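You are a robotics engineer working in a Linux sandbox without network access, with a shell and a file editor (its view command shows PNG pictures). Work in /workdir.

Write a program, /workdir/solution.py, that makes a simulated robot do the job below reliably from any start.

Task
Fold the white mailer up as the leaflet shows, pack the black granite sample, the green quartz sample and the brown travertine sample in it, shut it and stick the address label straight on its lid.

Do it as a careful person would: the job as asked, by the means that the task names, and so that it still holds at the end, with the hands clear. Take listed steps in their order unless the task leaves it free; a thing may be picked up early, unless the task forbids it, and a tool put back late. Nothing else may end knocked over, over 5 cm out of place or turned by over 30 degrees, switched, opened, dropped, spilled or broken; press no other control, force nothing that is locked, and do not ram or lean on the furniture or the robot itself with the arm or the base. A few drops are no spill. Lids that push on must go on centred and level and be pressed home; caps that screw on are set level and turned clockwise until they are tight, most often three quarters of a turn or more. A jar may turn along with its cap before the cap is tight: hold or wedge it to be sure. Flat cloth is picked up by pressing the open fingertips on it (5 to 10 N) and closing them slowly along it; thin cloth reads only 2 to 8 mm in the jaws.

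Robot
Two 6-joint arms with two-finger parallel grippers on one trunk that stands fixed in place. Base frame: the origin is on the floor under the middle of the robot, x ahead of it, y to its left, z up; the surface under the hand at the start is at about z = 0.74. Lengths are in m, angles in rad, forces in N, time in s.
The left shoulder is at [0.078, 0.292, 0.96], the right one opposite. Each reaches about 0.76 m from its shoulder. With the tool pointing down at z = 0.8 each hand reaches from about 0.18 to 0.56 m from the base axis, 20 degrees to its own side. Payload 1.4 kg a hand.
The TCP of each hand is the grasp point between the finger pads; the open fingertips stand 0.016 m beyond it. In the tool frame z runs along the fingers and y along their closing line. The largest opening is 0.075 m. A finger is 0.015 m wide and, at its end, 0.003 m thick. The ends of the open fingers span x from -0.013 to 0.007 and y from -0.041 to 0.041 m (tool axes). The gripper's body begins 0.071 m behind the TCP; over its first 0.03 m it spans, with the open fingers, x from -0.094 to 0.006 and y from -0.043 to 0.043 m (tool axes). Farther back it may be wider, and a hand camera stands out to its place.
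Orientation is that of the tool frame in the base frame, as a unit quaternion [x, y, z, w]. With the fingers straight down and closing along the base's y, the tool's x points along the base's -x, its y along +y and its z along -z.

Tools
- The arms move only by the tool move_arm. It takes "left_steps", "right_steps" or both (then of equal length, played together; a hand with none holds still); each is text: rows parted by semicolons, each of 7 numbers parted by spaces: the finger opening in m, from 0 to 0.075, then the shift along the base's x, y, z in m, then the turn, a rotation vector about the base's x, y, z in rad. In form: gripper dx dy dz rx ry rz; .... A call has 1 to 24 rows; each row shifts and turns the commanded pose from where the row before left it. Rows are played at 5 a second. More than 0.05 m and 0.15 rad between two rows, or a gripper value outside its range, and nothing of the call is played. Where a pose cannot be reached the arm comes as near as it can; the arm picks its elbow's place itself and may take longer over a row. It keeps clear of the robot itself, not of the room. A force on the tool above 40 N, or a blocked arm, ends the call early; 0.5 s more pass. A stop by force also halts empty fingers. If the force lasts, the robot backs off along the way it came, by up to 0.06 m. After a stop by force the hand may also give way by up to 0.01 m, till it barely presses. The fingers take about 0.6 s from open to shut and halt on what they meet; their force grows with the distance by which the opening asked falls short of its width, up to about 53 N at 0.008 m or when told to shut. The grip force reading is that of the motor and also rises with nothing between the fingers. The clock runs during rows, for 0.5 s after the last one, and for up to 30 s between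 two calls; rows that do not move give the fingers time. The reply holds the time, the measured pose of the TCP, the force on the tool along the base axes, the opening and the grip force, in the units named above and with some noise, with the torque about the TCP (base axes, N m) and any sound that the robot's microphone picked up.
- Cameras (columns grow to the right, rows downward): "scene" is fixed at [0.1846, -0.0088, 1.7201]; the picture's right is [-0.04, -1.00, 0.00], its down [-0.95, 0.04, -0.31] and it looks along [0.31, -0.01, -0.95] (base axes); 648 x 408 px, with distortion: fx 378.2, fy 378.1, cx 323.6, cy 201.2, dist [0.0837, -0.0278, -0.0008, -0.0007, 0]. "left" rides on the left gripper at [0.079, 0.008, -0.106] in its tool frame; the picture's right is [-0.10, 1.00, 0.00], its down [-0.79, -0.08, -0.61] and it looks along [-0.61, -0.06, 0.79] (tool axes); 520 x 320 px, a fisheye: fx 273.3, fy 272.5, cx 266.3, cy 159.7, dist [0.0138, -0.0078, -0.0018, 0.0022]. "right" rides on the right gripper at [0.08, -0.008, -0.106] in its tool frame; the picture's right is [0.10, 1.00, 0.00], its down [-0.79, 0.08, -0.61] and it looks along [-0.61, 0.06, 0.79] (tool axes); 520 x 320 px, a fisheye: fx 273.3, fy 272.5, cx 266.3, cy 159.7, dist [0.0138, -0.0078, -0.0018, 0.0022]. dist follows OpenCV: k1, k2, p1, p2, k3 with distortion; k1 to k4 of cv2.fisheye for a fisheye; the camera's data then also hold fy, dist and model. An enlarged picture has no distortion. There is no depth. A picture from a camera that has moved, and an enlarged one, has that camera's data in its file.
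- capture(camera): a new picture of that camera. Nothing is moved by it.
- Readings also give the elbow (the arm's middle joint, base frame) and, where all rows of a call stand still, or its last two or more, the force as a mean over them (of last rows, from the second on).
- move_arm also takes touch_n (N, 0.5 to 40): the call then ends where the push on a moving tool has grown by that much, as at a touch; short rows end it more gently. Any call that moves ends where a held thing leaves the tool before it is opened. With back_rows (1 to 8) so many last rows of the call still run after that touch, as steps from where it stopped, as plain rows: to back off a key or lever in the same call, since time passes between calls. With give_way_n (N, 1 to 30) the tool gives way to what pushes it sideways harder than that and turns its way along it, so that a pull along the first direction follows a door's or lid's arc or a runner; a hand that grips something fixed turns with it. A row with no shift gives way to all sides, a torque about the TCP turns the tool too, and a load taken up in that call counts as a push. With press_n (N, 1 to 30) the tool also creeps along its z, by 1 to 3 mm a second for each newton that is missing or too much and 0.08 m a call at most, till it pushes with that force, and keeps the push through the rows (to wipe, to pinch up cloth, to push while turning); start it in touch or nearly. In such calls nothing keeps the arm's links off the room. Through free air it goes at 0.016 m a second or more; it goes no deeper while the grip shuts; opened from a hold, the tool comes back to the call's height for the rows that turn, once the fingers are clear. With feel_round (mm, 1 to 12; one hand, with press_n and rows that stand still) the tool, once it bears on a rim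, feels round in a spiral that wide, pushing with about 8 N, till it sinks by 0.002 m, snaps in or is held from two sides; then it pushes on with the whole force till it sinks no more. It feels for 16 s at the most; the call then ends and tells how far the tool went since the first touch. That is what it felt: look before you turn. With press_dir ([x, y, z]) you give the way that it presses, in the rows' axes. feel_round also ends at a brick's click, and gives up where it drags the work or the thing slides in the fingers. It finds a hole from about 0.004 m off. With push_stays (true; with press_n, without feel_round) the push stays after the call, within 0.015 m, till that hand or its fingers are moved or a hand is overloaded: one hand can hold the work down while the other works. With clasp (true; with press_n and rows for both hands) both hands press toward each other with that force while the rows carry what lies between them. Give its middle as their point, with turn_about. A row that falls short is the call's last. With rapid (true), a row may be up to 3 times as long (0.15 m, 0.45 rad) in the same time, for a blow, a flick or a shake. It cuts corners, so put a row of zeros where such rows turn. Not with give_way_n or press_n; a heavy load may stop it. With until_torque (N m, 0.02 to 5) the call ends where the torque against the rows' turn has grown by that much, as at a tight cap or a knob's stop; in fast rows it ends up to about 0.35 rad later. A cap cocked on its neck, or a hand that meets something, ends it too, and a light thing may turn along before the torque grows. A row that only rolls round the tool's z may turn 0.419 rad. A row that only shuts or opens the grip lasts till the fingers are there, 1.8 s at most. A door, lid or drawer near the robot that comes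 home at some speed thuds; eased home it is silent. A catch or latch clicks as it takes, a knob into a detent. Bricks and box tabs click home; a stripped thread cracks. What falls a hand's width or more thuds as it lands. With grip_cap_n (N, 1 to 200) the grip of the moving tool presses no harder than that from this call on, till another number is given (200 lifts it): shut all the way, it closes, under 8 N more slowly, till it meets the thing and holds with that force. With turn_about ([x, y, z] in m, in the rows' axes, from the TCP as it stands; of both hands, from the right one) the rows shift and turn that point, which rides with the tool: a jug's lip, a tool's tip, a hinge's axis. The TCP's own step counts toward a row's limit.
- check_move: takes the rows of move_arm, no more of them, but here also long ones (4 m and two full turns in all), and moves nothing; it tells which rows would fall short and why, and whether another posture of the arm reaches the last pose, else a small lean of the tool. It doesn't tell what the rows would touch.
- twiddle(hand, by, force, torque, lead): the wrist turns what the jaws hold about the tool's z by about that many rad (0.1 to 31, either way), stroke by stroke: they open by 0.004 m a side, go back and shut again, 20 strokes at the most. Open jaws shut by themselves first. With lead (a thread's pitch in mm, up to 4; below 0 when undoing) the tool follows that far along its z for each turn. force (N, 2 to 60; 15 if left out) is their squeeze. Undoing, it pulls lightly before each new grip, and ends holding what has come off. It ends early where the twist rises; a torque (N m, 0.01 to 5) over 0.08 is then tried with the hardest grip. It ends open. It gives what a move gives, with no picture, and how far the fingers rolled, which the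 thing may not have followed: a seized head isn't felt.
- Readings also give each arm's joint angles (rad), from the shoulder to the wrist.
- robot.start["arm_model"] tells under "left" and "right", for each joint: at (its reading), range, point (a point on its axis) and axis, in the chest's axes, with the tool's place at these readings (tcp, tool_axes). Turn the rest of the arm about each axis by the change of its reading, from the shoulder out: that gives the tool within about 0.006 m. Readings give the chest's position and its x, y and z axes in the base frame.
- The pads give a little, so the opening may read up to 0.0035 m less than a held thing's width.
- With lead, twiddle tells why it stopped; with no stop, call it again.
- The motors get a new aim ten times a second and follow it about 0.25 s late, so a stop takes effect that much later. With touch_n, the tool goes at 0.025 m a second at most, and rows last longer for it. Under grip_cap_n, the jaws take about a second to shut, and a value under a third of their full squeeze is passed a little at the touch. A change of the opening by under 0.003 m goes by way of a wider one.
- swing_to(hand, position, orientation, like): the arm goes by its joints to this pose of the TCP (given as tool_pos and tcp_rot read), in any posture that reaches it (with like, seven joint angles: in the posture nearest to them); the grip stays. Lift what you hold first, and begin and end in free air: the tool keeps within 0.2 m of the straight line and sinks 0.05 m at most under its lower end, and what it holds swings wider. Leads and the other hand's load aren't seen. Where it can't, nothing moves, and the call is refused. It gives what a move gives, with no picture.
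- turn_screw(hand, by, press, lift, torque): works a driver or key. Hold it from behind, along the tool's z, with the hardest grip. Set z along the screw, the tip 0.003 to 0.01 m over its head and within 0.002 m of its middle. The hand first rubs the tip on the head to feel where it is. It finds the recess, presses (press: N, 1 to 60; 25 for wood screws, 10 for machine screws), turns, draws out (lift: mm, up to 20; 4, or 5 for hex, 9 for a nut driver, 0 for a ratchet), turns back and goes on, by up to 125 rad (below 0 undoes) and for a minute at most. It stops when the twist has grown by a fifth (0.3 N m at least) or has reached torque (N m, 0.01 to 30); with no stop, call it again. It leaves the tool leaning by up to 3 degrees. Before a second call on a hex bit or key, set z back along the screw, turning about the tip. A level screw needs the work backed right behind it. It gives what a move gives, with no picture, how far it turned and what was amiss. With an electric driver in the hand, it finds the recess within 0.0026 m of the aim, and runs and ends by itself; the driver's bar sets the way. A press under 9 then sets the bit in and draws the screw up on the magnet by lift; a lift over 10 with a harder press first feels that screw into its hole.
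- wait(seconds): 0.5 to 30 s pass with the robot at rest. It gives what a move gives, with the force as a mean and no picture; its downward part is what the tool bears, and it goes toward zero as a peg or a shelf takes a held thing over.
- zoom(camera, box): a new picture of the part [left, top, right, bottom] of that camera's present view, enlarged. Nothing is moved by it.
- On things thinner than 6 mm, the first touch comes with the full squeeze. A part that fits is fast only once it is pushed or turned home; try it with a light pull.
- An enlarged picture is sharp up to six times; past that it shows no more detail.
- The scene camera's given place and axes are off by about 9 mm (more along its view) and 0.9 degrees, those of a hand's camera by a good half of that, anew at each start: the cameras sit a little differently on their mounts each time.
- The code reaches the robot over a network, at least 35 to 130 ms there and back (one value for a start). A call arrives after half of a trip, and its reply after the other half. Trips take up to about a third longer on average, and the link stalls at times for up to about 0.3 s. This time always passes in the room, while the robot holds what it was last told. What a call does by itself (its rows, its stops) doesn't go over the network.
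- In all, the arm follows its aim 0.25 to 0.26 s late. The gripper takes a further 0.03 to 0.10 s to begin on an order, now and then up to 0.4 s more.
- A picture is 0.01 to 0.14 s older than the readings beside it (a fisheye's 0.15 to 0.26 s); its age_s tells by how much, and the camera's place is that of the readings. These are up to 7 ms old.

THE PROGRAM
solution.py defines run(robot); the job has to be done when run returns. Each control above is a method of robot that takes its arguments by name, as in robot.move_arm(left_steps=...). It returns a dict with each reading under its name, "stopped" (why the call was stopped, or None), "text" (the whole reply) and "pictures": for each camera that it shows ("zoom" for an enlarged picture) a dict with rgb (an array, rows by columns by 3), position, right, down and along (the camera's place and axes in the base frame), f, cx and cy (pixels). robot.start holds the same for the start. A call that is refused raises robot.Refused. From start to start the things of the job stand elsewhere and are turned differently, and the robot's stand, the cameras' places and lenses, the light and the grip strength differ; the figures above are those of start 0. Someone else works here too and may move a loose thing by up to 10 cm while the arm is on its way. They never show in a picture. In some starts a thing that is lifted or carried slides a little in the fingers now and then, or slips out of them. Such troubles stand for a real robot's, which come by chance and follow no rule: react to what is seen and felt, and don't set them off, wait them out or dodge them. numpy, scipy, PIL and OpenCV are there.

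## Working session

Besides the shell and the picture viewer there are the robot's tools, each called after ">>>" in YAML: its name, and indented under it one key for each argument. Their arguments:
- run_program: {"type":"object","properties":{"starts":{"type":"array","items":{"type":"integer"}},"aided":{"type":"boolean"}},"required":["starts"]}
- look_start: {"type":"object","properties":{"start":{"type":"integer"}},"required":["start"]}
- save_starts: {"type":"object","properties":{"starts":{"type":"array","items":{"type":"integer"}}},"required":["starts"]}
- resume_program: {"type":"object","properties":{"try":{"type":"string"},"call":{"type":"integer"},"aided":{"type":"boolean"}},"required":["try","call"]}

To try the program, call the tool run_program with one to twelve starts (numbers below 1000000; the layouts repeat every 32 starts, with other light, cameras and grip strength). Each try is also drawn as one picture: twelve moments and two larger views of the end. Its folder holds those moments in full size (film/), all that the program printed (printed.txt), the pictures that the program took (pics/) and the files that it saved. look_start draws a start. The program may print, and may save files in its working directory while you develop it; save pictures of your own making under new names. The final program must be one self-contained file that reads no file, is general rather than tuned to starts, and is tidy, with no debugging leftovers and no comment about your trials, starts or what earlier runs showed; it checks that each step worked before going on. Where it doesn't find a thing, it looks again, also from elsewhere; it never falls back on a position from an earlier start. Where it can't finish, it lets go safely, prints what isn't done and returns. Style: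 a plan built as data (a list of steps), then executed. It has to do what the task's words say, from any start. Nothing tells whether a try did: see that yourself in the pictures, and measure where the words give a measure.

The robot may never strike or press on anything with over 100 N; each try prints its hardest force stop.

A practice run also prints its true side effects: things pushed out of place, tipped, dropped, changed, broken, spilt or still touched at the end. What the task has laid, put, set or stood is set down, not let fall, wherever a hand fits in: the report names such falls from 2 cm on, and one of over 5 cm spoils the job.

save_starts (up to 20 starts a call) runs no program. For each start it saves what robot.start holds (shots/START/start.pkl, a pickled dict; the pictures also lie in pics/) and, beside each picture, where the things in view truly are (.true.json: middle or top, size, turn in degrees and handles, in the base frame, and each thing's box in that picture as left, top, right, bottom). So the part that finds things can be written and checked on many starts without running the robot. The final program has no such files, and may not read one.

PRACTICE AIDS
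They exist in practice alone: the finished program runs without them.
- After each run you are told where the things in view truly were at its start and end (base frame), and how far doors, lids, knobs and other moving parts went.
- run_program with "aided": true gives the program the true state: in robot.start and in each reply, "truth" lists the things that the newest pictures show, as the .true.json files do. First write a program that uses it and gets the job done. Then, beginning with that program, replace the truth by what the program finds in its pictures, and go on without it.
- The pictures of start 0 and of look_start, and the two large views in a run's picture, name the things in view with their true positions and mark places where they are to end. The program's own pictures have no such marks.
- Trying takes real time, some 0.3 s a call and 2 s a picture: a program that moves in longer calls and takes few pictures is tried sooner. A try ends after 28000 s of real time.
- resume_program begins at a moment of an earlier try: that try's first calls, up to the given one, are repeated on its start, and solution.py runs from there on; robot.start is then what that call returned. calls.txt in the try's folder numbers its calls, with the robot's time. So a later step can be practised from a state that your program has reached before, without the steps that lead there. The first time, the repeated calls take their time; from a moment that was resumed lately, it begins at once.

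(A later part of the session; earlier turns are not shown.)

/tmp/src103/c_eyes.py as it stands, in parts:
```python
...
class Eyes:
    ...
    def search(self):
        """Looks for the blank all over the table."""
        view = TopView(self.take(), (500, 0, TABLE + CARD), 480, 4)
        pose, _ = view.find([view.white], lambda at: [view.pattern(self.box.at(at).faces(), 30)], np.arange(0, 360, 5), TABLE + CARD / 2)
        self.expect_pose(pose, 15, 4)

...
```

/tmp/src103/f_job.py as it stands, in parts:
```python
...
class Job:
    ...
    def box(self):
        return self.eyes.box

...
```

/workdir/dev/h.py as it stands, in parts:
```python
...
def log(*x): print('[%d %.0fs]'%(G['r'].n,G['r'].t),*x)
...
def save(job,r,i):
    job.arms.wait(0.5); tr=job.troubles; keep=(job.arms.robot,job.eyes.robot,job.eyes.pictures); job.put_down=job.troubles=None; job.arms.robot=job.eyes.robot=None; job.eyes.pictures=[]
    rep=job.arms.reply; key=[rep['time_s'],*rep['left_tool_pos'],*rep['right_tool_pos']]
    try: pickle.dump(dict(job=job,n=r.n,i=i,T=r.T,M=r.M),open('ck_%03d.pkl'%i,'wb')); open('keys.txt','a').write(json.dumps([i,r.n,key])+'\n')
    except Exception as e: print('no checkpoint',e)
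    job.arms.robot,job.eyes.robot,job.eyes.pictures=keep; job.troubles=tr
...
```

```bash
cd /workdir; cat src/d_things.py | sed -n 1,75p; cat dev/build_dev.sh; ls dev
```

```text
# ---------------------------------------------------------------- the other things on the table

STONES = ("black granite sample", "green quartz sample", "brown travertine sample")
STONE, FEEDER, LABEL = (45, 60, 16), (68, 101, 60), (56, 80, 0)
FEEDER_BEHIND = 36
FARTHEST = 720


def corners(T, size):
    return apply(T, [(u, v, z) for u, v in rectangle(*size[:2]) for z in (0, size[2])])


def largest(mask):
    parts = ndimage.label(mask)[0]
    return parts == 1 + np.argmax(np.bincount(parts.ravel(), minlength=2)[1:])


class Table:
    """The table's extent and what stands on it: the leaflet, the feeder with its label and the samples."""

    def __init__(self, eyes, stones):
        self.eyes, self.stones = eyes, stones
        picture = eyes.take()
        view = TopView(picture, (550, 0, TABLE), 560, 3)
        yellow = (view.rgb[..., 1] - view.rgb[..., 2]) * view.known
        middle = np.abs(view.points - view.middle).max(-1) < 280
        wood = ndimage.binary_opening(yellow > 0.65 * np.percentile(yellow[middle], 96), iterations=2)
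        wood &= largest(wood | view.cover(eyes.box.faces(), 25))
        rows, columns = (np.flatnonzero(wood.sum(axis) > 25)[[0, -1]] for axis in (1, 0))
        self.low, self.high = view.points[rows, columns, :2]
        self.wood = np.median(self._colour(view.rgb[wood]), 0)
        white = (view.white > 0) & view.known & ~view.cover(eyes.box.faces(), 20) & (view.points[..., 0] > self.high[0] - 330)
        board = view.points[largest(ndimage.binary_opening(ndimage.binary_closing(white, iterations=2), iterations=4))]
        board = board if len(board) else np.array([(self.high[0], 0, TABLE)])
        foot = np.unique(np.round(board[board[:, 0] < board[:, 0].min() + 70] / 14), axis=0) * 14
        self.leaflet = np.vstack([foot + (z / 5, 0, z) for z in np.arange(0, 260, 20)])
        self.label = self.feeder = None
        self.see_label(picture)

    @staticmethod
    def _colour(rgb):
        red, green, blue = np.moveaxis(np.log(rgb + 12), -1, 0)
        return np.stack([(green - red) / 0.16, (blue - red) / 0.3, red / 0.7], -1)

    def room(self, points):
        """How far points lie within the table's edges."""
        return np.minimum(points[..., :2] - self.low, self.high - points[..., :2]).min(-1)

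    def points(self, without=()):
        stones = [block_points(pose, STONE) for name, pose in self.stones.items() if name not in without]
        feeder = [] if self.feeder is None else [block_points(self.feeder, FEEDER)]
        label = [] if self.label is None or "label" in without else [block_points(self.label, LABEL)]
        return np.vstack([self.leaflet, *stones, *feeder, *label])

    def _label_near(self, pose):
        """The pose of the label on its feeder near a pose, how clear it is, and how much of that place is in view."""
        def rims(at):
            label = view.cover([corners(at, LABEL)])
            within = label & ~view.cover([corners(at, (LABEL[0] - 5, LABEL[1] - 5, 0))])
            around = view.cover([corners(at, LABEL)], 4) & ~label
            return [within / within.sum() - around / around.sum()]

        view = TopView(self.eyes.take(around=corners(pose, (110, 130, 0))), pose[:3, 3], 75, 0.6)
        return *view.find([view.white], rims, yaw_of(pose) + np.arange(-9, 10), pose[2, 3]), view.known[view.cover([corners(pose, LABEL)])].mean()

    def see_label(self, picture=None):
        """Looks for the label on its feeder, with y toward the feeder's far end; True if it is there."""
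        def patterns(at):
            label = [corners(at, LABEL)]
            feeder = view.cover([corners(at @ shift(0, FEEDER_BEHIND, 0), (*FEEDER[:2], 0))]) & ~view.cover(label)
            return view.pattern(label, 8), feeder / feeder.sum()

        height = TABLE + FEEDER[2]
#!/bin/bash
cd /workdir
{ cat <<'H'
import sys,types
class _M(types.ModuleType):
    def __getattr__(s,k):
        try: return _G[k]
        except KeyError: raise AttributeError(k)
_G=globals(); __name__='n'; sys.modules['n']=sys.modules['h']=_M('n')
H
cat src/[a-y]_*.py; echo; echo "import sys,glob,pickle,json,time,os,traceback"; sed -n '/^NAMES=/,/^class Dev/p' dev/aid.py | grep -v '^class Dev' | grep -v '^def posed'; sed -n '4,$p' dev/h.py; echo "run=runner(PLAN)"; } > solution.py
__pycache__
a_old.py
aid.py
b_old.py
build.sh
build_dev.sh
bx.py
c_old.py
cal.py
cal2.py
cal3.py
cal4.py
dry.py
e1.py
ed.py
fast.py
fit.py
fs.py
gather.py
geo.py
h.py
kin.py
lay.py
lays.py
lib0.py
lk.py
lr.py
map.py
mon.py
mont.py
n.py
ov.py
pl.py
plan.py
q1.py
rp.py
s025.py
s027.py
s030.py
s032.py
s034.py
s040.py
s042.py
s044.py
s047.py
s051.py
s055.py
s056.py
s059.py
s064.py
s067.py
s068.py
s071.py
s074.py
s075.py
s076.py
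s079.py
s081.py
s083.py
se.py
see.py
sup.py
sup.sh
t1.py
t2.py
vs.py
vs2.py
vt.py
vv.py
x1.py
xp.py
```

```bash
cd /workdir; cat > /tmp/q.py <<'E'
import re,glob,numpy as np
for f in sorted(glob.glob('runs/*_start*/log.txt')):
    r=int(f[5:8])
    if r<92: continue
    t=open(f).read()
    m=re.findall(r'table \((\S+) (\S+)\) \((\S+) (\S+)\) leaflet \S+ carrier (\w+).*start\((\S+) (\S+) (\S+)\).*sides\((\S+) (\S+) (\S+)\)',t)
    if not m: continue
    m=m[-1]; lo,hi=float(m[1]),float(m[3]); y=float(m[9]); ys=float(m[6])
    rs=(y-237)-lo; ls=hi-(y+237); cs=(ys-237-lo) if m[4]=='right' else hi-(ys+237)
    n=t.count('does not get under')
    if min(rs,ls,cs)<30 or n: print(f[5:18],m[4],'R',rs,'L',ls,'carrier',cs,'fails',n, 'reached' , re.findall(r'ck (\d+)',t)[-1])
E
python3 - < /tmp/q.py
```

```text
097_start102/ right R 306.0 L -60.0 carrier 261.0 fails 0 reached 70
097_start103/ left R -33.0 L 279.0 carrier 159.0 fails 0 reached 100
099_start22/l left R 282.0 L -36.0 carrier 114.0 fails 0 reached 112
099_start27/l right R 297.0 L -54.0 carrier 137.0 fails 0 reached 112
102_start36/l right R 243.0 L 3.0 carrier 213.0 fails 0 reached 112
102_start54/l left R 282.0 L -36.0 carrier 114.0 fails 0 reached 112
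102_start59/l right R 294.0 L -51.0 carrier 137.0 fails 0 reached 112
104_start162/ left R -87.0 L 339.0 carrier 159.0 fails 4 reached 50
104_start164/ right R 252.0 L -6.0 carrier 207.0 fails 0 reached 112
104_start165/ right R 297.0 L -51.0 carrier 132.0 fails 0 reached 51
104_start166/ right R 315.0 L -66.0 carrier 270.0 fails 0 reached 112
104_start60/l right R -63.0 L 309.0 carrier 132.0 fails 0 reached 110
104_start63/l right R 276.0 L -30.0 carrier 261.0 fails 0 reached 112
```

```bash
cd /workdir; cut -c1-200 runs/104_start165/log.txt | awk -F'[][ ]' '{ if ($2+0>=262 && $2+0<=420 || $0 ~ /table /) print }' | head -150
```

```text
[55 72s] table (217 -399) (928 321) leaflet 714 carrier right stuck [] slide 2 start(390 -30 -96) twist(20 0 0) topple(325 -30 -20) sides(390 135 -90) br>l30(635 200) gr>l15(551 260) bl>l30(659 272)
[262 460s]     R (380 96 861) d (1 -6 -3 -1 -0 0) F (-2 -5 -0) g60.5
[264 467s]     R (381 -21 838) d (0 -3 -2 -0 -0 -0) F (-2 -1 1) g60.4
[265 468s]     R (368 -62 878) d (1 -1 -1 0 -0 -0) F (2 1 -1) g60.4
[267 468s] look r 0.78  (395 137 -89) front=70 back=65 flap=2 LO=2 LBE=86 LFE=82 RO=48 RT=4 RI=2 RBE=79 RFE=81
[268 471s] ck 51
[268 471s] == 51 lock_side right cpu41 wall825
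[269 472s]     L (393 154 835) d (-0 0 -7 1 -1 -0) F (0 0 -2) g0.0
[270 474s]     L (391 224 833) d (1 1 0 -0 -0 0) F (2 0 -1) g36.0
[272 474s] look l 0.80  (395 137 -89) front=70 back=65 flap=2 LT=2 LBE=85 LFE=82 RO=47 RT=5 RBE=80 RFE=81
[273 475s]     L (390 223 832) d (-0 0 -1 -0 0 -0) F (0 -0 1) g36.0
[274 477s]     L (391 222 772) d (1 -0 -0 -0 0 -0) F (0 0 2) g36.0
[275 477s]     L (390 223 770) d (0 0 -0 0 -0 -0) F (-0 0 2) g36.0
[276 479s]     L (394 223 763) d (0 0 0 -0 -0 -0) F (0 -0 -0) g36.0
[277 481s]     L (413 222 765) d (15 2 2 0 -4 1) F (1 4 10) g36.3
[278 484s]     R (445 55 856) d (-1 0 1 -0 0 0) F (-4 -5 -1) g32.4
[280 484s] look r 0.84  (394 137 -89) front=80 back=64 flap=2 LT=2 LI=-2 LBE=85 LFE=87 RO=46 RT=4 RBE=79 RFE=81
[281 486s]     R (447 56 855) d (1 0 -0 0 -0 -0) F (-4 -5 -1) g32.4
[282 487s]     R (447 55 795) d (1 -0 0 -0 -0 -0) F (-2 -3 1) g32.4
[283 489s]     R (446 59 795) d (-0 -1 -0 -0 0 -0) F (-2 -4 0) g2.0
[284 491s]     L (418 220 765) d (-0 -2 -0 -0 -0 -0) F (0 1 6) g36.2
[285 494s]     R (428 59 789) d (4 -1 1 -0 -0 -1) F (-0 4 3) g2.0
[286 494s] look  0.90  (395 135 -89) front=80 back=86 flap=3 LO=3 LI=-3 LBE=85 LFE=87 RO=45 RT=4 RBE=90 RFE=87
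[287 497s]     L (422 219 763) d (-1 -2 -2 -0 0 -0) F (-10 4 24) g36.3
[288 497s] look  0.90  (396 134 -89) front=80 back=86 flap=3 LO=3 LI=-3 LBE=85 LFE=87 RO=46 RT=4 RBE=90 RFE=87
[289 499s]     L (426 218 763) d (-1 -0 -0 -0 0 0) F (-9 2 23) g36.2
[290 499s] look  0.92  (399 133 -90) front=80 back=87 flap=3 LO=4 LI=-4 LBE=85 LFE=87 RO=46 RT=4 RBE=90 RFE=87
[291 501s]     L (429 218 762) d (-3 0 -1 0 1 -0) F (-4 3 15) g36.2
[292 501s] look  0.92  (401 132 -91) front=80 back=87 flap=3 LO=5 LI=-5 LBE=85 LFE=87 RO=46 RT=4 RBE=90 RFE=87
[293 504s]     L (434 219 762) d (-0 0 0 -0 0 -0) F (-4 1 15) g36.1
[294 504s] look  0.93  (403 131 -91) front=80 back=87 flap=3 LO=5 LI=-5 LBE=85 LFE=87 RO=46 RT=4 RBE=90 RFE=87
[295 505s]     L (434 216 763) d (1 -3 0 -0 0 -1) F (-1 -1 9) g2.1
[296 507s]     R (429 58 789) d (5 -2 0 0 -1 -1) F (0 0 0) g22.0
[297 508s]     R (389 60 880) d (1 1 -3 -0 0 -0) F (1 0 -1) g22.0
[299 508s] look r 0.79  (403 137 -91) front=80 back=87 flap=2 LO=4 LI=-6 LBE=91 LFE=83 RO=44 RT=6 RBE=83 RFE=85
[300 510s]     L (435 216 763) d (2 -3 1 -1 -0 -1) F (0 0 7) g34.0
[301 511s]     L (387 219 849) d (-13 1 -13 0 3 -0) F (2 -1 -1) g34.0
[302 513s]     L (403 225 834) d (-1 1 1 0 0 0) F (-2 0 -1) g36.0
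[304 513s] look l 0.85  (389 143 -97) front=78 back=70 flap=2 LT=4 LI=-4 LBE=90 LFE=83 RO=43 RT=7 RI=-3 RBE=82 RFE=83
[305 515s]     L (399 228 833) d (1 -1 0 0 0 0) F (-1 -1 0) g36.0
[306 516s]     L (406 228 774) d (-0 0 1 0 0 0) F (-2 0 1) g36.0
[307 517s]     L (406 227 772) d (0 -1 1 0 0 -0) F (-0 -0 2) g36.0
[308 519s]     L (418 226 766) d (0 0 0 -0 0 -0) F (0 0 0) g36.0
[309 521s]     L (435 222 767) d (17 -1 1 -1 -5 0) F (2 2 9) g36.2
[310 522s]     R (427 56 855) d (1 0 1 -0 -0 0) F (-4 -4 -0) g32.0
[312 522s] look r 0.91  (389 144 -97) front=81 back=69 flap=2 LT=4 LI=-6 LBE=88 LFE=89 RO=42 RT=7 RI=-4 RBE=79 RFE=83
[313 523s]     R (424 55 852) d (-1 -1 -2 0 -0 -0) F (1 1 0) g32.0
[314 525s]     R (424 55 796) d (-2 -1 1 0 -0 -0) F (0 -0 1) g32.0
[315 526s]     R (424 58 796) d (-2 -3 1 0 0 -0) F (1 0 4) g2.0
[316 529s]     L (440 219 766) d (1 -2 -1 -0 -1 0) F (-8 3 24) g36.2
[317 532s]     R (409 60 790) d (-0 -3 1 -0 -0 -0) F (1 1 -0) g2.0
[318 532s] look  0.93  (391 140 -97) front=81 back=86 flap=3 LO=2 LT=5 LI=-6 LBE=88 LFE=89 RO=43 RT=8 RI=-4 RBE=90 RFE=87
[319 534s]     L (441 219 765) d (-3 0 -1 0 1 -0) F (-8 2 23) g36.2
[320 534s] look  0.94  (391 139 -97) front=82 back=86 flap=3 LO=3 LT=5 LI=-7 LBE=88 LFE=89 RO=43 RT=8 RI=-4 RBE=90 RFE=87
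[321 536s]     L (444 219 765) d (-0 -0 -0 -0 0 -0) F (-10 3 23) g36.2
[322 536s] look  0.95  (393 138 -98) front=82 back=86 flap=3 LO=3 LT=5 LI=-7 LBE=88 LFE=89 RO=43 RT=8 RI=-4 RBE=90 RFE=87
[323 539s]     L (447 218 765) d (-1 0 0 -0 -0 -0) F (-8 3 23) g36.2
[324 539s] look  0.95  (395 138 -99) front=82 back=86 flap=3 LO=4 LT=5 LI=-8 LBE=88 LFE=89 RO=43 RT=8 RI=-4 RBE=90 RFE=87
[325 541s]     L (450 218 764) d (-1 0 -0 0 0 -0) F (-4 1 16) g36.1
[326 541s] look  0.93  (396 138 -99) front=82 back=86 flap=3 LO=4 LT=5 LI=-9 LBE=88 LFE=89 RO=43 RT=8 RI=-5 RBE=90 RFE=87
[327 543s]     L (449 215 764) d (-1 -3 -1 -0 0 -1) F (-1 0 8) g2.1
[328 544s]     R (409 61 790) d (0 -2 1 0 -0 -1) F (0 0 0) g22.0
[329 546s]     R (371 65 879) d (-2 -2 -3 0 0 -0) F (-0 -0 -2) g22.0
[331 546s] look r 0.88  (396 142 -99) front=84 back=87 flap=2 LO=2 LT=7 LI=-9 LBE=91 LFE=89 RO=42 RT=9 RI=-4 RBE=83 RFE=86
[332 550s]     R (321 -138 854) d (2 2 3 0 0 -0) F (2 1 -0) g75.0
[334 550s] look r 0.70  (397 142 -99) front=83 back=87 flap=2 LT=7 LI=-9 LBE=92 LFE=89 RO=41 RT=10 RI=-5 RBE=83 RFE=84
[335 551s]     R (319 -141 849) d (-1 -1 -0 -0 0 -0) F (-0 0 1) g75.0
[336 552s]     R (350 -114 794) d (-1 -2 1 -0 0 0) F (1 -1 2) g75.0
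[337 553s]     R (351 -112 792) d (0 -0 -1 -0 0 0) F (-1 -1 1) g75.0
[338 558s]     R (383 85 808) d (-0 -1 -1 -1 -0 -0) F (-2 -3 1) g75.0
[339 560s]     R (383 86 795) d (1 3 1 1 -1 -0) F (-1 -2 2) g75.0
[340 561s]     R (384 88 784) d (2 7 2 2 -1 -0) F (-0 -1 1) g58.3
[341 563s]     R (383 82 775) d (2 6 1 1 -1 -0) F (2 1 2) g43.0
[342 564s]     R (383 77 768) d (3 5 0 1 -1 -0) F (2 2 0) g32.2
[343 566s]     R (381 74 766) d (1 5 0 1 -1 -0) F (2 5 1) g23.9
[344 567s]     R (388 71 765) d (-2 4 -2 0 0 0) F (2 5 -1) g23.9
[345 568s]     R (389 67 765) d (-1 5 -2 0 -0 0) F (2 3 -0) g14.3
[346 569s]     R (387 66 765) d (-3 4 -2 0 0 0) F (1 3 -0) g8.4
[347 570s]     R (387 66 765) d (-3 4 -2 -0 0 0) F (0 3 -0) g8.4
[348 572s]     R (387 66 765) d (-3 4 -2 0 0 0) F (1 2 1) g9.1
[349 573s]     R (388 66 764) d (0 0 0 0 0 0) F (-2 -3 2) g9.1
[350 575s]     R (390 65 752) d (2 -1 -12 -0 -1 -0) F (-2 -1 18) g9.3
[351 576s]     R (392 69 752) d (1 4 -0 1 -0 0) F (-4 -1 19) g17.8
[352 578s]     R (391 66 752) d (1 1 0 0 -0 1) F (-1 -3 20) g8.5
[353 579s]     R (391 66 752) d (1 1 0 0 -0 1) F (-2 -1 20) g8.5
[354 581s]     R (391 66 752) d (1 1 0 0 -0 1) F (-2 -2 19) g8.5
[355 582s]     R (392 69 752) d (1 3 0 1 -0 -0) F (-1 -0 18) g15.6
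[356 584s]     R (392 66 752) d (1 0 0 0 -0 -0) F (-0 2 20) g8.4
[357 585s]     R (392 66 752) d (1 0 -0 0 -0 -0) F (-1 2 20) g8.9
[358 587s]     R (392 66 752) d (1 0 0 0 -0 -0) F (-2 -1 17) g8.9
[359 588s]     R (392 70 752) d (1 3 0 1 -0 -0) F (-3 -2 18) g15.9
[360 590s]     R (392 67 752) d (-0 1 -0 -0 0 0) F (-3 -2 18) g8.4
[361 591s]     R (392 68 752) d (-0 1 -0 -0 0 -0) F (0 0 19) g9.1
[362 593s]     R (392 68 752) d (-0 1 -0 -0 0 -0) F (-0 0 19) g9.1
[363 595s]     R (393 71 752) d (1 3 1 1 -1 0) F (-2 0 19) g16.2
[363 595s] TROUBLE the right side has not clicked home lock_side:2260
[363 595s]     L (453 220 766) d (2 1 1 0 -1 0) F (0 1 0) g2.0
[363 595s]     R (393 71 752) d (1 3 1 1 -1 0) F (-2 0 19) g16.2
[365 597s]     R (395 76 757) d (2 5 4 1 -1 0) F (0 1 1) g36.3
[366 599s]     R (375 65 818) d (-4 -7 -15 -1 2 -1) F (2 4 -0) g36.3
[367 600s]     L (452 218 765) d (-0 1 -0 0 0 0) F (1 -0 -0) g15.9
[368 602s]     L (412 223 829) d (-1 1 -2 0 0 -0) F (2 -0 -1) g15.9
[370 610s]     R (281 -440 922) d (1 0 2 0 -0 -0) F (3 -2 0) g36.2
[371 613s]     L (279 441 921) d (-1 1 1 0 -0 -0) F (-1 -0 0) g15.9
[374 613s] look  0.53  (404 148 -96) front=78 back=91 lid=3 flap=2 LT=8 LI=-11 LBE=91 LFE=86 RO=105 RT=70 RI=109 RBE=90 RFE=90 RW=-4
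[374 613s] == 50 raise_side right cpu47 wall1102
[374 613s] == 51 lock_side right cpu47 wall1102
[375 620s]     R (361 73 832) d (-1 1 2 0 0 0) F (-1 -2 1) g29.1
[379 620s] look r 0.55  (403 147 -96) front=79 back=91 lid=3 flap=3 LT=9 LI=-10 LBE=90 LFE=83 RO=106 RT=71 RI=110 RBE=90 RFE=90 RW=-5
[380 622s]     R (360 72 829) d (-0 1 -1 -0 0 0) F (0 1 0) g29.1
[381 624s]     R (417 92 820) d (0 0 0 0 0 -0) F (-0 -2 6) g29.3
[381 624s] TROUBLE stopped in row 8 (right hand): the force on the tool passed its limit at 45 N (the readings are from after the lock_side:2237 go:475 move:2624 move:450
[381 624s]     L (279 441 921) d (-1 1 1 0 -0 -0) F (-1 -1 0) g15.9
[381 624s]     R (417 92 820) d (0 0 0 0 0 -0) F (-0 -2 6) g29.3
[383 626s]     R (363 85 868) d (-9 -8 -10 -1 3 0) F (1 2 -0) g29.1
[384 632s]     R (277 -438 919) d (-3 2 -1 0 -0 -1) F (-2 1 -1) g29.1
[385 632s] look  0.61  (447 152 -95) front=79 back=96 lid=9 flap=8 LO=2 LT=8 LI=-10 LBE=90 LFE=82 RO=109 RT=71 RI=110 RBE=90 RFE=90 RW=-5
[385 632s] == 50 raise_side right cpu50 wall1129
[385 632s] == 51 lock_side right cpu50 wall1129
[387 639s]     R (406 75 832) d (-1 -0 2 0 0 0) F (-3 -3 -1) g29.1
[391 639s] look r 0.58  (452 152 -93) front=79 back=95 lid=11 flap=7 LT=8 LI=-10 LBE=91 LFE=83 RO=109 RT=73 RI=111 RBE=90 RFE=90 RW=-4
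[392 641s]     R (414 73 830) d (1 -1 -0 -0 -0 -0) F (-3 -3 0) g29.1
[393 643s]     R (475 92 802) d (21 15 36 2 -7 0) F (-13 -2 33) g29.3
[394 644s]     R (480 89 802) d (27 18 36 2 -9 -0) F (-9 -0 30) g14.2
[395 645s]     R (484 88 801) d (30 16 35 3 -8 -1) F (-6 -1 26) g0.0
[396 646s]     R (484 89 801) d (30 17 35 3 -8 -1) F (-6 -1 27) g0.0
[396 646s] TROUBLE the right hand has missed the side lock_side:2247 grip:529
[396 646s]     L (280 441 921) d (0 0 0 0 -0 -0) F (-0 0 0) g15.9
[396 646s]     R (484 89 801) d (30 17 35 3 -8 -1) F (-6 -1 27) g0.0
[398 648s]     R (411 69 822) d (-28 -19 -37 -4 8 0) F (-1 -3 -2) g0.0
[400 656s]     R (278 -437 920) d (-2 3 0 0 0 -0) F (-0 -0 -0) g0.0
[403 656s] look  0.63  (506 148 -86) front=76 back=97 lid=12 flap=8 LO=-3 LT=12 LI=-11 LBE=92 LFE=83 RO=105 RT=76 RI=102 RBE=90 RFE=90 RW=-4
[403 656s] == 50 raise_side right cpu54 wall1168
[403 656s] == 51 lock_side right cpu54 wall1168
[404 664s]     R (478 65 832) d (-1 -1 2 0 0 0) F (4 4 -0) g30.0
[408 664s] look r 0.49  (513 146 -82) front=64 back=97 lid=14 flap=7 LT=8 LI=-9 LBE=92 LFE=82 RO=104 RT=84 RI=107 RBE=90 RFE=90 RW=-4
[409 666s]     R (490 62 830) d (0 -0 0 0 -0 -0) F (-4 -6 -1) g30.0
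[410 669s]     R (547 86 801) d (18 14 34 2 -6 1) F (-12 -3 28) g30.1
[411 670s]     R (556 93 803) d (26 25 37 5 -8 1) F (-8 0 23) g13.8
[412 671s]     R (537 74 771) d (7 6 5 1 -2 0) F (0 0 1) g0.0
[413 672s]     R (537 73 771) d (7 6 5 1 -2 0) F (-0 -1 2) g0.0
[413 672s] TROUBLE the right hand has missed the side lock_side:2247 grip:529
[413 672s]     L (279 441 921) d (0 -0 0 -0 0 0) F (-0 0 -1) g15.9
[413 672s]     R (537 73 771) d (7 6 5 1 -2 0) F (-0 -1 2) g0.0
[415 674s]     R (492 63 828) d (-6 -4 -6 -1 2 -0) F (4 3 -0) g0.0
[416 679s]     R (280 -441 921) d (-0 -1 1 -0 -0 -1) F (2 -1 0) g0.0
[419 679s] look  0.65  (566 153 -83) front=63 back=98 lid=15 flap=9 LT=7 LI=-8 LBE=88 LFE=82 RO=99 RT=75 RI=102 RBE=90 RFE=90 RW=-4
```

```bash
cd /workdir; cut -c1-200 runs/104_start160/log.txt | awk -F'[][ ]' '{ if ($2+0>=196 && $2+0<=262 || $0 ~ /table /) print }' | head -80; ls runs/104_start160/pics | tr '\n' ' ' | cut -c1-3000
```

```text
[56 77s] table (319 -408) (1027 315) leaflet 812 carrier right stuck [] slide 0 start(414 -25 -103) twist(20 0 0) topple(340 -30 -16) sides(390 -75 -95)
[197 372s] look r 0.80  (397 -77 -95) front=71 back=65 flap=2 LO=2 LT=2 LBE=82 LFE=80 RO=48 RT=3 RI=3 RBE=84 RFE=82
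[198 374s] ck 51
[198 374s] == 51 lock_side right cpu33 wall671
[199 376s]     L (394 -58 828) d (-1 1 -13 0 -0 0) F (0 -0 -3) g0.0
[200 378s]     L (404 10 834) d (2 0 1 0 0 0) F (2 -3 -2) g36.1
[202 378s] look l 0.80  (397 -77 -95) front=70 back=66 flap=2 LBE=79 LFE=80 RO=49 RT=4 RBE=83 RFE=82
[203 379s]     L (402 8 833) d (-0 -1 0 0 -0 0) F (2 -2 -0) g36.1
[204 380s]     L (402 8 775) d (-0 -1 3 0 -0 0) F (0 0 1) g36.1
[205 381s]     L (403 10 770) d (1 1 -1 -0 0 0) F (-1 -0 0) g36.1
[206 382s]     L (405 10 762) d (0 0 0 -0 -0 0) F (0 1 0) g36.1
[207 385s]     L (418 5 763) d (9 -1 1 -0 -2 0) F (-1 3 12) g36.5
[208 388s]     R (437 -164 855) d (-1 -0 -0 0 -0 0) F (-0 0 1) g32.7
[210 388s] look r 0.80  (396 -76 -96) front=81 back=65 flap=2 LBE=81 LFE=87 RO=46 RT=3 RBE=82 RFE=82
[211 390s]     R (438 -163 855) d (1 -0 -0 0 0 0) F (-2 -1 0) g32.7
[212 391s]     R (439 -161 797) d (0 1 2 -0 0 -0) F (-0 -0 1) g32.7
[213 393s]     R (439 -159 796) d (0 -1 1 -0 0 -0) F (-2 -2 2) g2.3
[214 395s]     L (424 3 763) d (1 -2 -0 -1 -0 0) F (-1 4 12) g36.5
[215 399s]     R (418 -157 791) d (1 -1 2 -0 -0 -0) F (-0 -2 -1) g2.3
[216 399s] look  0.90  (397 -78 -95) front=81 back=87 flap=2 LO=2 LBE=81 LFE=87 RO=45 RT=3 RBE=90 RFE=87
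[217 401s]     L (430 2 762) d (1 -0 -1 -0 -0 0) F (-1 3 11) g36.5
[218 401s] look  0.91  (397 -79 -95) front=81 back=87 flap=2 LO=3 LBE=81 LFE=87 RO=45 RT=3 RBE=90 RFE=87
[219 403s]     L (430 3 761) d (-4 2 -1 1 1 -0) F (-3 5 16) g36.5
[220 403s] look  0.93  (397 -79 -95) front=81 back=87 flap=3 LO=3 LBE=81 LFE=87 RO=45 RT=4 RBE=90 RFE=87
[221 406s]     L (431 3 760) d (-4 1 -1 0 1 -0) F (-5 4 12) g36.5
[222 406s] look  0.94  (397 -79 -95) front=81 back=87 flap=3 LO=4 LI=-2 LBE=81 LFE=87 RO=45 RT=4 RBE=90 RFE=87
[223 408s]     L (432 3 759) d (-3 -0 -1 -0 1 -0) F (-5 3 8) g36.1
[224 408s] look  0.95  (397 -79 -95) front=81 back=87 flap=2 LO=4 LI=-2 LBE=81 LFE=87 RO=45 RT=5 RBE=90 RFE=87
[225 410s]     L (434 -0 760) d (2 -3 0 -1 -0 -0) F (-1 1 9) g2.3
[226 411s]     R (419 -157 791) d (1 -1 2 -0 -0 -0) F (-1 -1 0) g22.0
[227 412s]     R (380 -152 884) d (-1 1 1 0 0 -0) F (-2 -1 -0) g22.0
[229 412s] look r 0.84  (398 -77 -95) front=80 back=88 flap=2 LO=3 LI=-3 LBE=90 LFE=82 RO=44 RT=6 RBE=83 RFE=87
[230 416s]     L (436 -1 762) d (4 -4 3 -1 -1 -0) F (-0 0 0) g33.8
[231 417s]     L (396 8 852) d (-4 2 -9 0 1 -0) F (0 -0 -2) g34.2
[232 418s]     L (405 8 835) d (-0 -1 2 -0 -0 0) F (-1 1 -0) g36.1
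[234 418s] look l 0.84  (398 -77 -96) front=78 back=72 flap=2 LBE=87 LFE=82 RO=44 RT=6 RI=-3 RBE=83 RFE=83
[235 420s]     L (406 9 833) d (-0 0 0 0 -0 0) F (-1 0 0) g36.1
[236 422s]     L (413 8 773) d (-0 0 -0 0 -0 0) F (-1 0 1) g36.1
[237 423s]     L (413 8 772) d (-0 -0 0 -0 0 -0) F (0 -1 0) g36.1
[238 424s]     L (415 7 763) d (0 0 0 -0 0 0) F (0 -0 -0) g36.1
[239 426s]     L (426 3 763) d (11 -2 0 -1 -3 1) F (-0 3 11) g36.5
[240 428s]     R (432 -164 854) d (-1 -0 0 -0 -0 -0) F (-3 -1 0) g31.9
[242 428s] look r 0.82  (397 -77 -96) front=81 back=71 flap=3 LO=2 LBE=86 LFE=86 RO=43 RT=7 RI=-2 RBE=83 RFE=83
[243 429s]     R (433 -164 854) d (0 -0 -0 -0 -0 -0) F (-2 0 -0) g31.9
[244 431s]     R (434 -163 795) d (1 -1 0 -0 -0 0) F (-0 0 2) g31.9
[245 432s]     R (433 -160 794) d (-1 -1 -0 0 0 0) F (-1 -2 2) g2.3
[246 434s]     L (433 0 762) d (2 -2 -1 -0 -1 0) F (-1 5 15) g36.5
[247 437s]     R (418 -159 790) d (0 -1 1 -0 0 0) F (-0 -1 2) g1.9
[248 437s] look  0.91  (397 -78 -96) front=81 back=86 flap=2 LO=2 LBE=86 LFE=86 RO=44 RT=7 RI=-2 RBE=90 RFE=87
[249 440s]     L (433 1 761) d (-5 1 -1 0 1 -0) F (-4 5 15) g36.5
[250 440s] look  0.93  (397 -79 -96) front=81 back=86 flap=2 LO=3 LI=-2 LBE=86 LFE=86 RO=44 RT=7 RI=-3 RBE=90 RFE=87
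[251 442s]     L (434 2 760) d (-3 2 -0 0 1 -0) F (-4 3 10) g36.5
[252 442s] look  0.93  (397 -79 -96) front=81 back=87 flap=2 LO=3 LI=-2 LBE=86 LFE=86 RO=44 RT=8 RI=-3 RBE=90 RFE=87
[253 444s]     L (435 2 759) d (-4 0 -1 0 1 -0) F (-6 3 11) g36.1
[254 444s] look  0.95  (397 -79 -96) front=81 back=86 flap=2 LO=4 LI=-3 LBE=86 LFE=86 RO=44 RT=8 RI=-3 RBE=90 RFE=87
[255 447s]     L (438 0 758) d (-2 -1 -1 -0 0 -0) F (-6 3 12) g36.1
[256 447s] look  0.93  (397 -79 -96) front=81 back=87 flap=2 LO=4 LI=-3 LBE=86 LFE=86 RO=43 RT=9 RI=-3 RBE=90 RFE=87
[257 448s]     L (441 -1 759) d (3 -1 1 -0 -1 -0) F (-2 2 9) g2.3
[258 450s]     R (418 -157 790) d (1 0 1 -0 0 0) F (0 -1 -1) g22.0
[259 451s]     R (382 -153 883) d (1 0 -0 -0 0 0) F (-0 -0 -2) g22.0
[261 451s] look r 0.83  (398 -77 -96) front=81 back=87 flap=2 LO=3 LI=-3 LBE=90 LFE=88 RO=43 RT=8 RI=-4 RBE=83 RFE=87
[262 454s]     L (441 -2 761) d (4 -2 3 0 -1 -1) F (-1 -0 -0) g34.2
000_left.json 000_left.png 000_right.json 000_right.png 000_scene.json 000_scene.png 004_scene.json 004_scene.png 005_zoom.json 005_zoom.png 006_scene.json 006_scene.png 007_zoom.json 007_zoom.png 009_left.json 009_left.png 010_zoom.json 010_zoom.png 013_left.json 013_left.png 014_zoom.json 014_zoom.png 016_left.json 016_left.png 017_zoom.json 017_zoom.png 020_left.json 020_left.png 021_zoom.json 021_zoom.png 024_left.json 024_left.png 025_zoom.json 025_zoom.png 027_left.json 027_left.png 028_zoom.json 028_zoom.png 031_left.json 031_left.png 032_zoom.json 032_zoom.png 037_right.json 037_right.png 038_zoom.json 038_zoom.png 041_right.json 041_right.png 042_zoom.json 042_zoom.png 044_right.json 044_right.png 045_zoom.json 045_zoom.png 048_right.json 048_right.png 049_zoom.json 049_zoom.png 051_right.json 051_right.png 052_zoom.json 052_zoom.png 055_right.json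 055_right.png 056_zoom.json 056_zoom.png 059_right.json 059_right.png 060_zoom.json 060_zoom.png 064_zoom.json 064_zoom.png 065_scene.json 065_scene.png 066_zoom.json 066_zoom.png 067_scene.json 067_scene.png 071_left.json 071_left.png 072_zoom.json 072_zoom.png 081_right.json 081_right.png 082_zoom.json 082_zoom.png 104_left.json 104_left.png 105_zoom.json 105_zoom.png 132_zoom.json 132_zoom.png 135_right.json 135_right.png 136_zoom.json 136_zoom.png 140_right.json 140_right.png 141_zoom.json 141_zoom.png 148_left.json 148_left.png 149_zoom.json 149_zoom.png 159_left.json 159_left.png 160_zoom.json 160_zoom.png 163_left.json 163_left.png 164_zoom.json 164_zoom.png 173_left.json 173_left.png 174_zoom.json 174_zoom.png 180_left.json 180_left.png 181_zoom.json 181_zoom.png 189_right.json 189_right.png 190_zoom.json 190_zoom.png 199_right.json 199_right.png 200_zoom.json 200_zoom.png 203_right.json 203_right.png 204_zoom.json 204_zoom.png 213_right.json 213_right.png 214_zoom.json 214_zoom.png 217_right.json 217_right.png 218_zoom.json 218_zoom.png 231_right.json 231_right.png 232_zoom.json 232_zoom.png 237_left.json 237_left.png 238_zoom.json 238_zoom.png 245_right.json 245_right.png 246_zoom.json 246_zoom.png 253_zoom.json 253_zoom.png 255_zoom.json 255_zoom.png 257_zoom.json 257_zoom.png 259_zoom.json 259_zoom.png 261_zoom.json 261_zoom.png 265_right.json 265_right.png 266_zoom.json 266_zoom.png 271_left.json 271_left.png 272_zoom.json 272_zoom.png 279_right.json 279_right.png 280_zoom.json 280_zoom.png 286_zoom.json 286_zoom.png 289_zoom.json 289_zoom.png 291_zoom.json 291_zoom.png 293_zoom.json 293_zoom.png 295_zoom.json 295_zoom.png 299_right.json 299_right.png 300_zoom.json 300_zoom.png 304_left.json 304_left.png 305_zoom.json 305_zoom.png 313_right.json 313_right.png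 314_zoom.json 314_zoom.png 320_zoom.json 320_zoom.png 322_zoom.json 322_zoom.png 324_zoom.json 324_zoom.png 326_zoom.json 326_zoom.png 328_zoom.json 328_zoom.png 333_right.json 333_right.png 334_zoom.json 334_zoom.png 337_scene.json 337_scene.png 340_zoom.json 340_zoom.png 342_left.json 342_left.png 343_zoom.json 343_zoom.png
```

```bash
cd /workdir; cat > /tmp/q.py <<'E'
import re,glob,numpy as np
for f in sorted(glob.glob('runs/*_start*/log.txt')):
    r=int(f[5:8])
    if r<99: continue
    L=open(f).read().split('\n')
    i=[k for k,l in enumerate(L) if '== 51 lock_side right' in l]
    if not i: continue
    out=[]
    for l in L[i[0]:]:
        if 'g75.0' in l: break
        m=re.search(r'look (\w?) .*front=(\d+) back=(\d+).*LFE=(\d+)',l)
        if m: out.append('%s%s/%s'%(m[1],m[2],m[4]))
        m=re.search(r'L \((\S+) (\S+) (\S+)\) d \((\S+) (\S+) (\S+) .*F \((\S+) (\S+) (\S+)\)',l)
        if m and int(m[9])>=9: out.append('[x%s z%s F%s]'%(m[1],m[3],m[9]))
    print(f[5:17],' '.join(out[:16]))
E
python3 - < /tmp/q.py
```

```text
099_start17/ l72/79 [x389 z763 F11] r80/85 [x394 z763 F11] 80/86 [x395 z763 F12] r87/88 r87/88 l86/79 l85/91 l85/91 l85/91 [x383 z765 F19] [x385 z751 F18] [x385 z751 F18] 85/90
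099_start18/ l70/82 [x415 z764 F11] r88/88 [x417 z765 F11] 88/90 [x414 z766 F13] 88/90 [x412 z766 F10] r86/89 r86/89 l85/82 l84/91 l84/91 l84/91 [x407 z750 F22] [x407 z750 F25]
099_start19/ l71/80 [x390 z763 F12] r84/86 84/88 r83/88 r83/88 l84/78 l84/92 l84/92 l84/92 [x390 z751 F20] [x390 z751 F18] [x391 z751 F16] l84/89 r84/89 l84/89
099_start21/ l70/75 [x384 z764 F11] r93/75 [x388 z765 F18] 93/77 r90/88
099_start22/ l71/72 [x398 z765 F12] r90/72 [x398 z767 F12] 90/73 [x390 z766 F10] 90/74 r85/87 r85/87 l85/70 l83/91 l83/91 l83/91 [x392 z753 F9] [x391 z752 F25] [x393 z752 F19]
099_start24/ l71/81 [x413 z763 F12] r84/91 85/92 [x416 z763 F9] r88/88 r88/88 l86/81 l84/93 l84/93 l84/93 [x407 z749 F21] [x407 z749 F19] [x408 z750 F16] l84/89 l84/89
099_start25/ l70/83 [x392 z764 F9] r90/91 90/91 r91/86 [x393 z763 F10] l79/77 [x393 z764 F11] r90/89 [x396 z764 F11] 90/92 [x397 z764 F9] r92/90 [x396 z764 F9] l79/77 [x386 z764 F10]
099_start26/ l68/82 [x409 z765 F13] r86/87 86/87 [x410 z766 F10] 86/87 [x409 z765 F9] r87/87 r87/87 l86/82 l85/93 l85/93
099_start27/ l69/83 [x415 z765 F11] r92/88 [x417 z766 F12] 92/90 [x416 z765 F11] r91/87
102_start36/ l71/84 [x382 z766 F10] r93/84 [x384 z768 F11] 93/84 [x383 z767 F17] r91/87 r91/87 l90/84 l88/95 l88/95 l88/95 [x376 z752 F10] [x376 z752 F15] l86/90 l86/90
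102_start42/ l70/82 [x397 z765 F9] r90/84 [x399 z767 F12] 90/85 [x395 z767 F12] 90/85 [x393 z767 F11] r86/87
102_start44/ l71/81 [x425 z764 F12] r83/89 83/89 [x425 z764 F12] r85/89 r85/89 l86/81 l85/92 l84/92 l84/92 [x422 z750 F18] [x422 z750 F20] l85/89 l85/89 l84/89
102_start47/ l71/81 [x408 z763 F13] r84/85 84/85 [x409 z763 F14] r84/88 r84/88 l84/77 l84/91 l84/91 l84/91 [x405 z751 F17] [x405 z751 F17] [x406 z751 F13] l84/89 l84/89
102_start48/ l71/81 [x401 z764 F11] r89/83 [x407 z765 F17] 89/84 r91/88 r91/88 89/81 l89/81 [x418 z763 F13] r91/84 r91/85 [x422 z764 F18] 91/81 l91/81 [x436 z762 F17]
102_start49/ l70/82 [x400 z762 F13] r81/92 [x405 z762 F10] 81/93 [x407 z763 F10] r88/89
102_start50/ l69/81 [x419 z763 F10] r87/87 [x422 z764 F12] 87/88 [x422 z765 F13] 87/89 [x421 z765 F11] 87/89 [x420 z765 F13] r87/87 r87/87 l87/76 l85/94 l85/94 l85/94
102_start52/ l70/80 r85/86 85/87 [x394 z764 F12] r86/88
102_start54/ l70/82 [x388 z765 F12] r90/88 [x388 z767 F12] 91/88 [x386 z766 F12] r87/86 r87/86 l87/78 l86/95 l86/95
102_start55/ l70/81 [x393 z764 F9] r85/88 85/89 [x394 z764 F9] r88/86 r88/86 l87/81 l85/94 l85/94 l85/94 85/90 l85/90 [x394 z752 F22] [x394 z752 F17] [x394 z752 F18]
102_start59/ l70/82 [x411 z764 F11] r91/84 92/84 [x416 z765 F12] r92/88
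104_start160 l70/80 [x418 z763 F12] r81/87 [x424 z763 F12] 81/87 [x430 z762 F11] 81/87 [x430 z761 F16] 81/87 [x431 z760 F12] 81/87 81/87 [x434 z760 F9] r80/82 l78/82 [x426 z763 F11]
104_start161 l72/81 [x421 z763 F11] r83/89 [x426 z764 F10] 85/89 [x426 z763 F10] r87/89
104_start163 l72/82 [x415 z763 F11] r84/89 82/89 [x423 z763 F12] 83/89 [x425 z763 F11] 83/89 [x427 z763 F11] 83/89 [x429 z763 F9] 83/89 [x427 z762 F10] r83/91
104_start164 l70/83 [x398 z764 F11] r85/88 85/88 [x399 z765 F15] r91/88 r91/89 l89/85 l87/94 l87/94 l86/94 [x396 z751 F16] [x396 z752 F12] 86/90 l87/90 l87/90
104_start165 l70/82 [x413 z765 F10] r80/87 80/87 [x422 z763 F24] 80/87 [x426 z763 F23] 80/87 [x429 z762 F15] 80/87 [x434 z762 F15] 80/87 [x434 z763 F9] r80/83 l78/83 [x435 z767 F9]
104_start166 l72/83 [x380 z765 F10] r93/86 [x378 z767 F13] 90/86 [x374 z768 F12] 87/86 [x374 z768 F12] r88/87 r88/87 l87/85 l86/94 l86/94 l86/94 l86/94 [x370 z751 F24]
104_start53/ l71/81 [x377 z765 F11] r92/88 [x378 z768 F14] 89/88 [x373 z768 F12] 86/88 r88/87 r87/87 l86/82 l85/94 l85/94 l85/94 [x363 z761 F18] [x363 z761 F18] 84/90
104_start60/ l69/83 [x414 z762 F10] r84/85 85/85 [x417 z763 F11] r85/86 r84/86 l84/87 l83/93 l83/93 l83/93 [x415 z751 F18] [x415 z751 F18] [x416 z751 F17] l83/90
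104_start61/ l71/81 [x396 z762 F12] r79/90 [x404 z762 F12] 87/90 [x405 z763 F12] 87/90 [x404 z763 F10] r87/89
104_start62/ l69/82 [x415 z764 F11] r89/88 [x415 z765 F13] 84/88 [x414 z765 F10] r87/88 r88/88 l87/84 l85/94 l85/94 l85/94 [x411 z750 F21] [x411 z750 F13] l85/90 l85/90
104_start63/ l70/79 [x395 z767 F11] r93/83 [x394 z769 F11] 88/83 [x390 z769 F12] 85/83 [x390 z769 F13] r86/85 r86/85 l86/80 l85/92 l84/93
```

```bash
cd /workdir/runs/104_start160/pics; python3 -c "
from PIL import Image
ims=[Image.open(n+'.png').convert('RGB') for n in ('217_right','218_zoom','231_right','232_zoom','261_zoom','265_right')]
print([i.size for i in ims])
W=Image.new('RGB',(1560,1300),'white')
def put(i,box):
    i=i.copy(); s=min((box[2]-box[0])/i.width,(box[3]-box[1])/i.height); i=i.resize((int(i.width*s),int(i.height*s)),Image.LANCZOS); W.paste(i,box[:2])
put(ims[2],(0,0,780,480)); put(ims[5],(780,0,1560,480)); put(ims[3],(0,480,780,1300)); put(ims[4],(780,480,1560,1300))
W.save('/tmp/v.png')"
```

```text
[(520, 320), (648, 411), (520, 320), (648, 411), (648, 411), (520, 320)]
```

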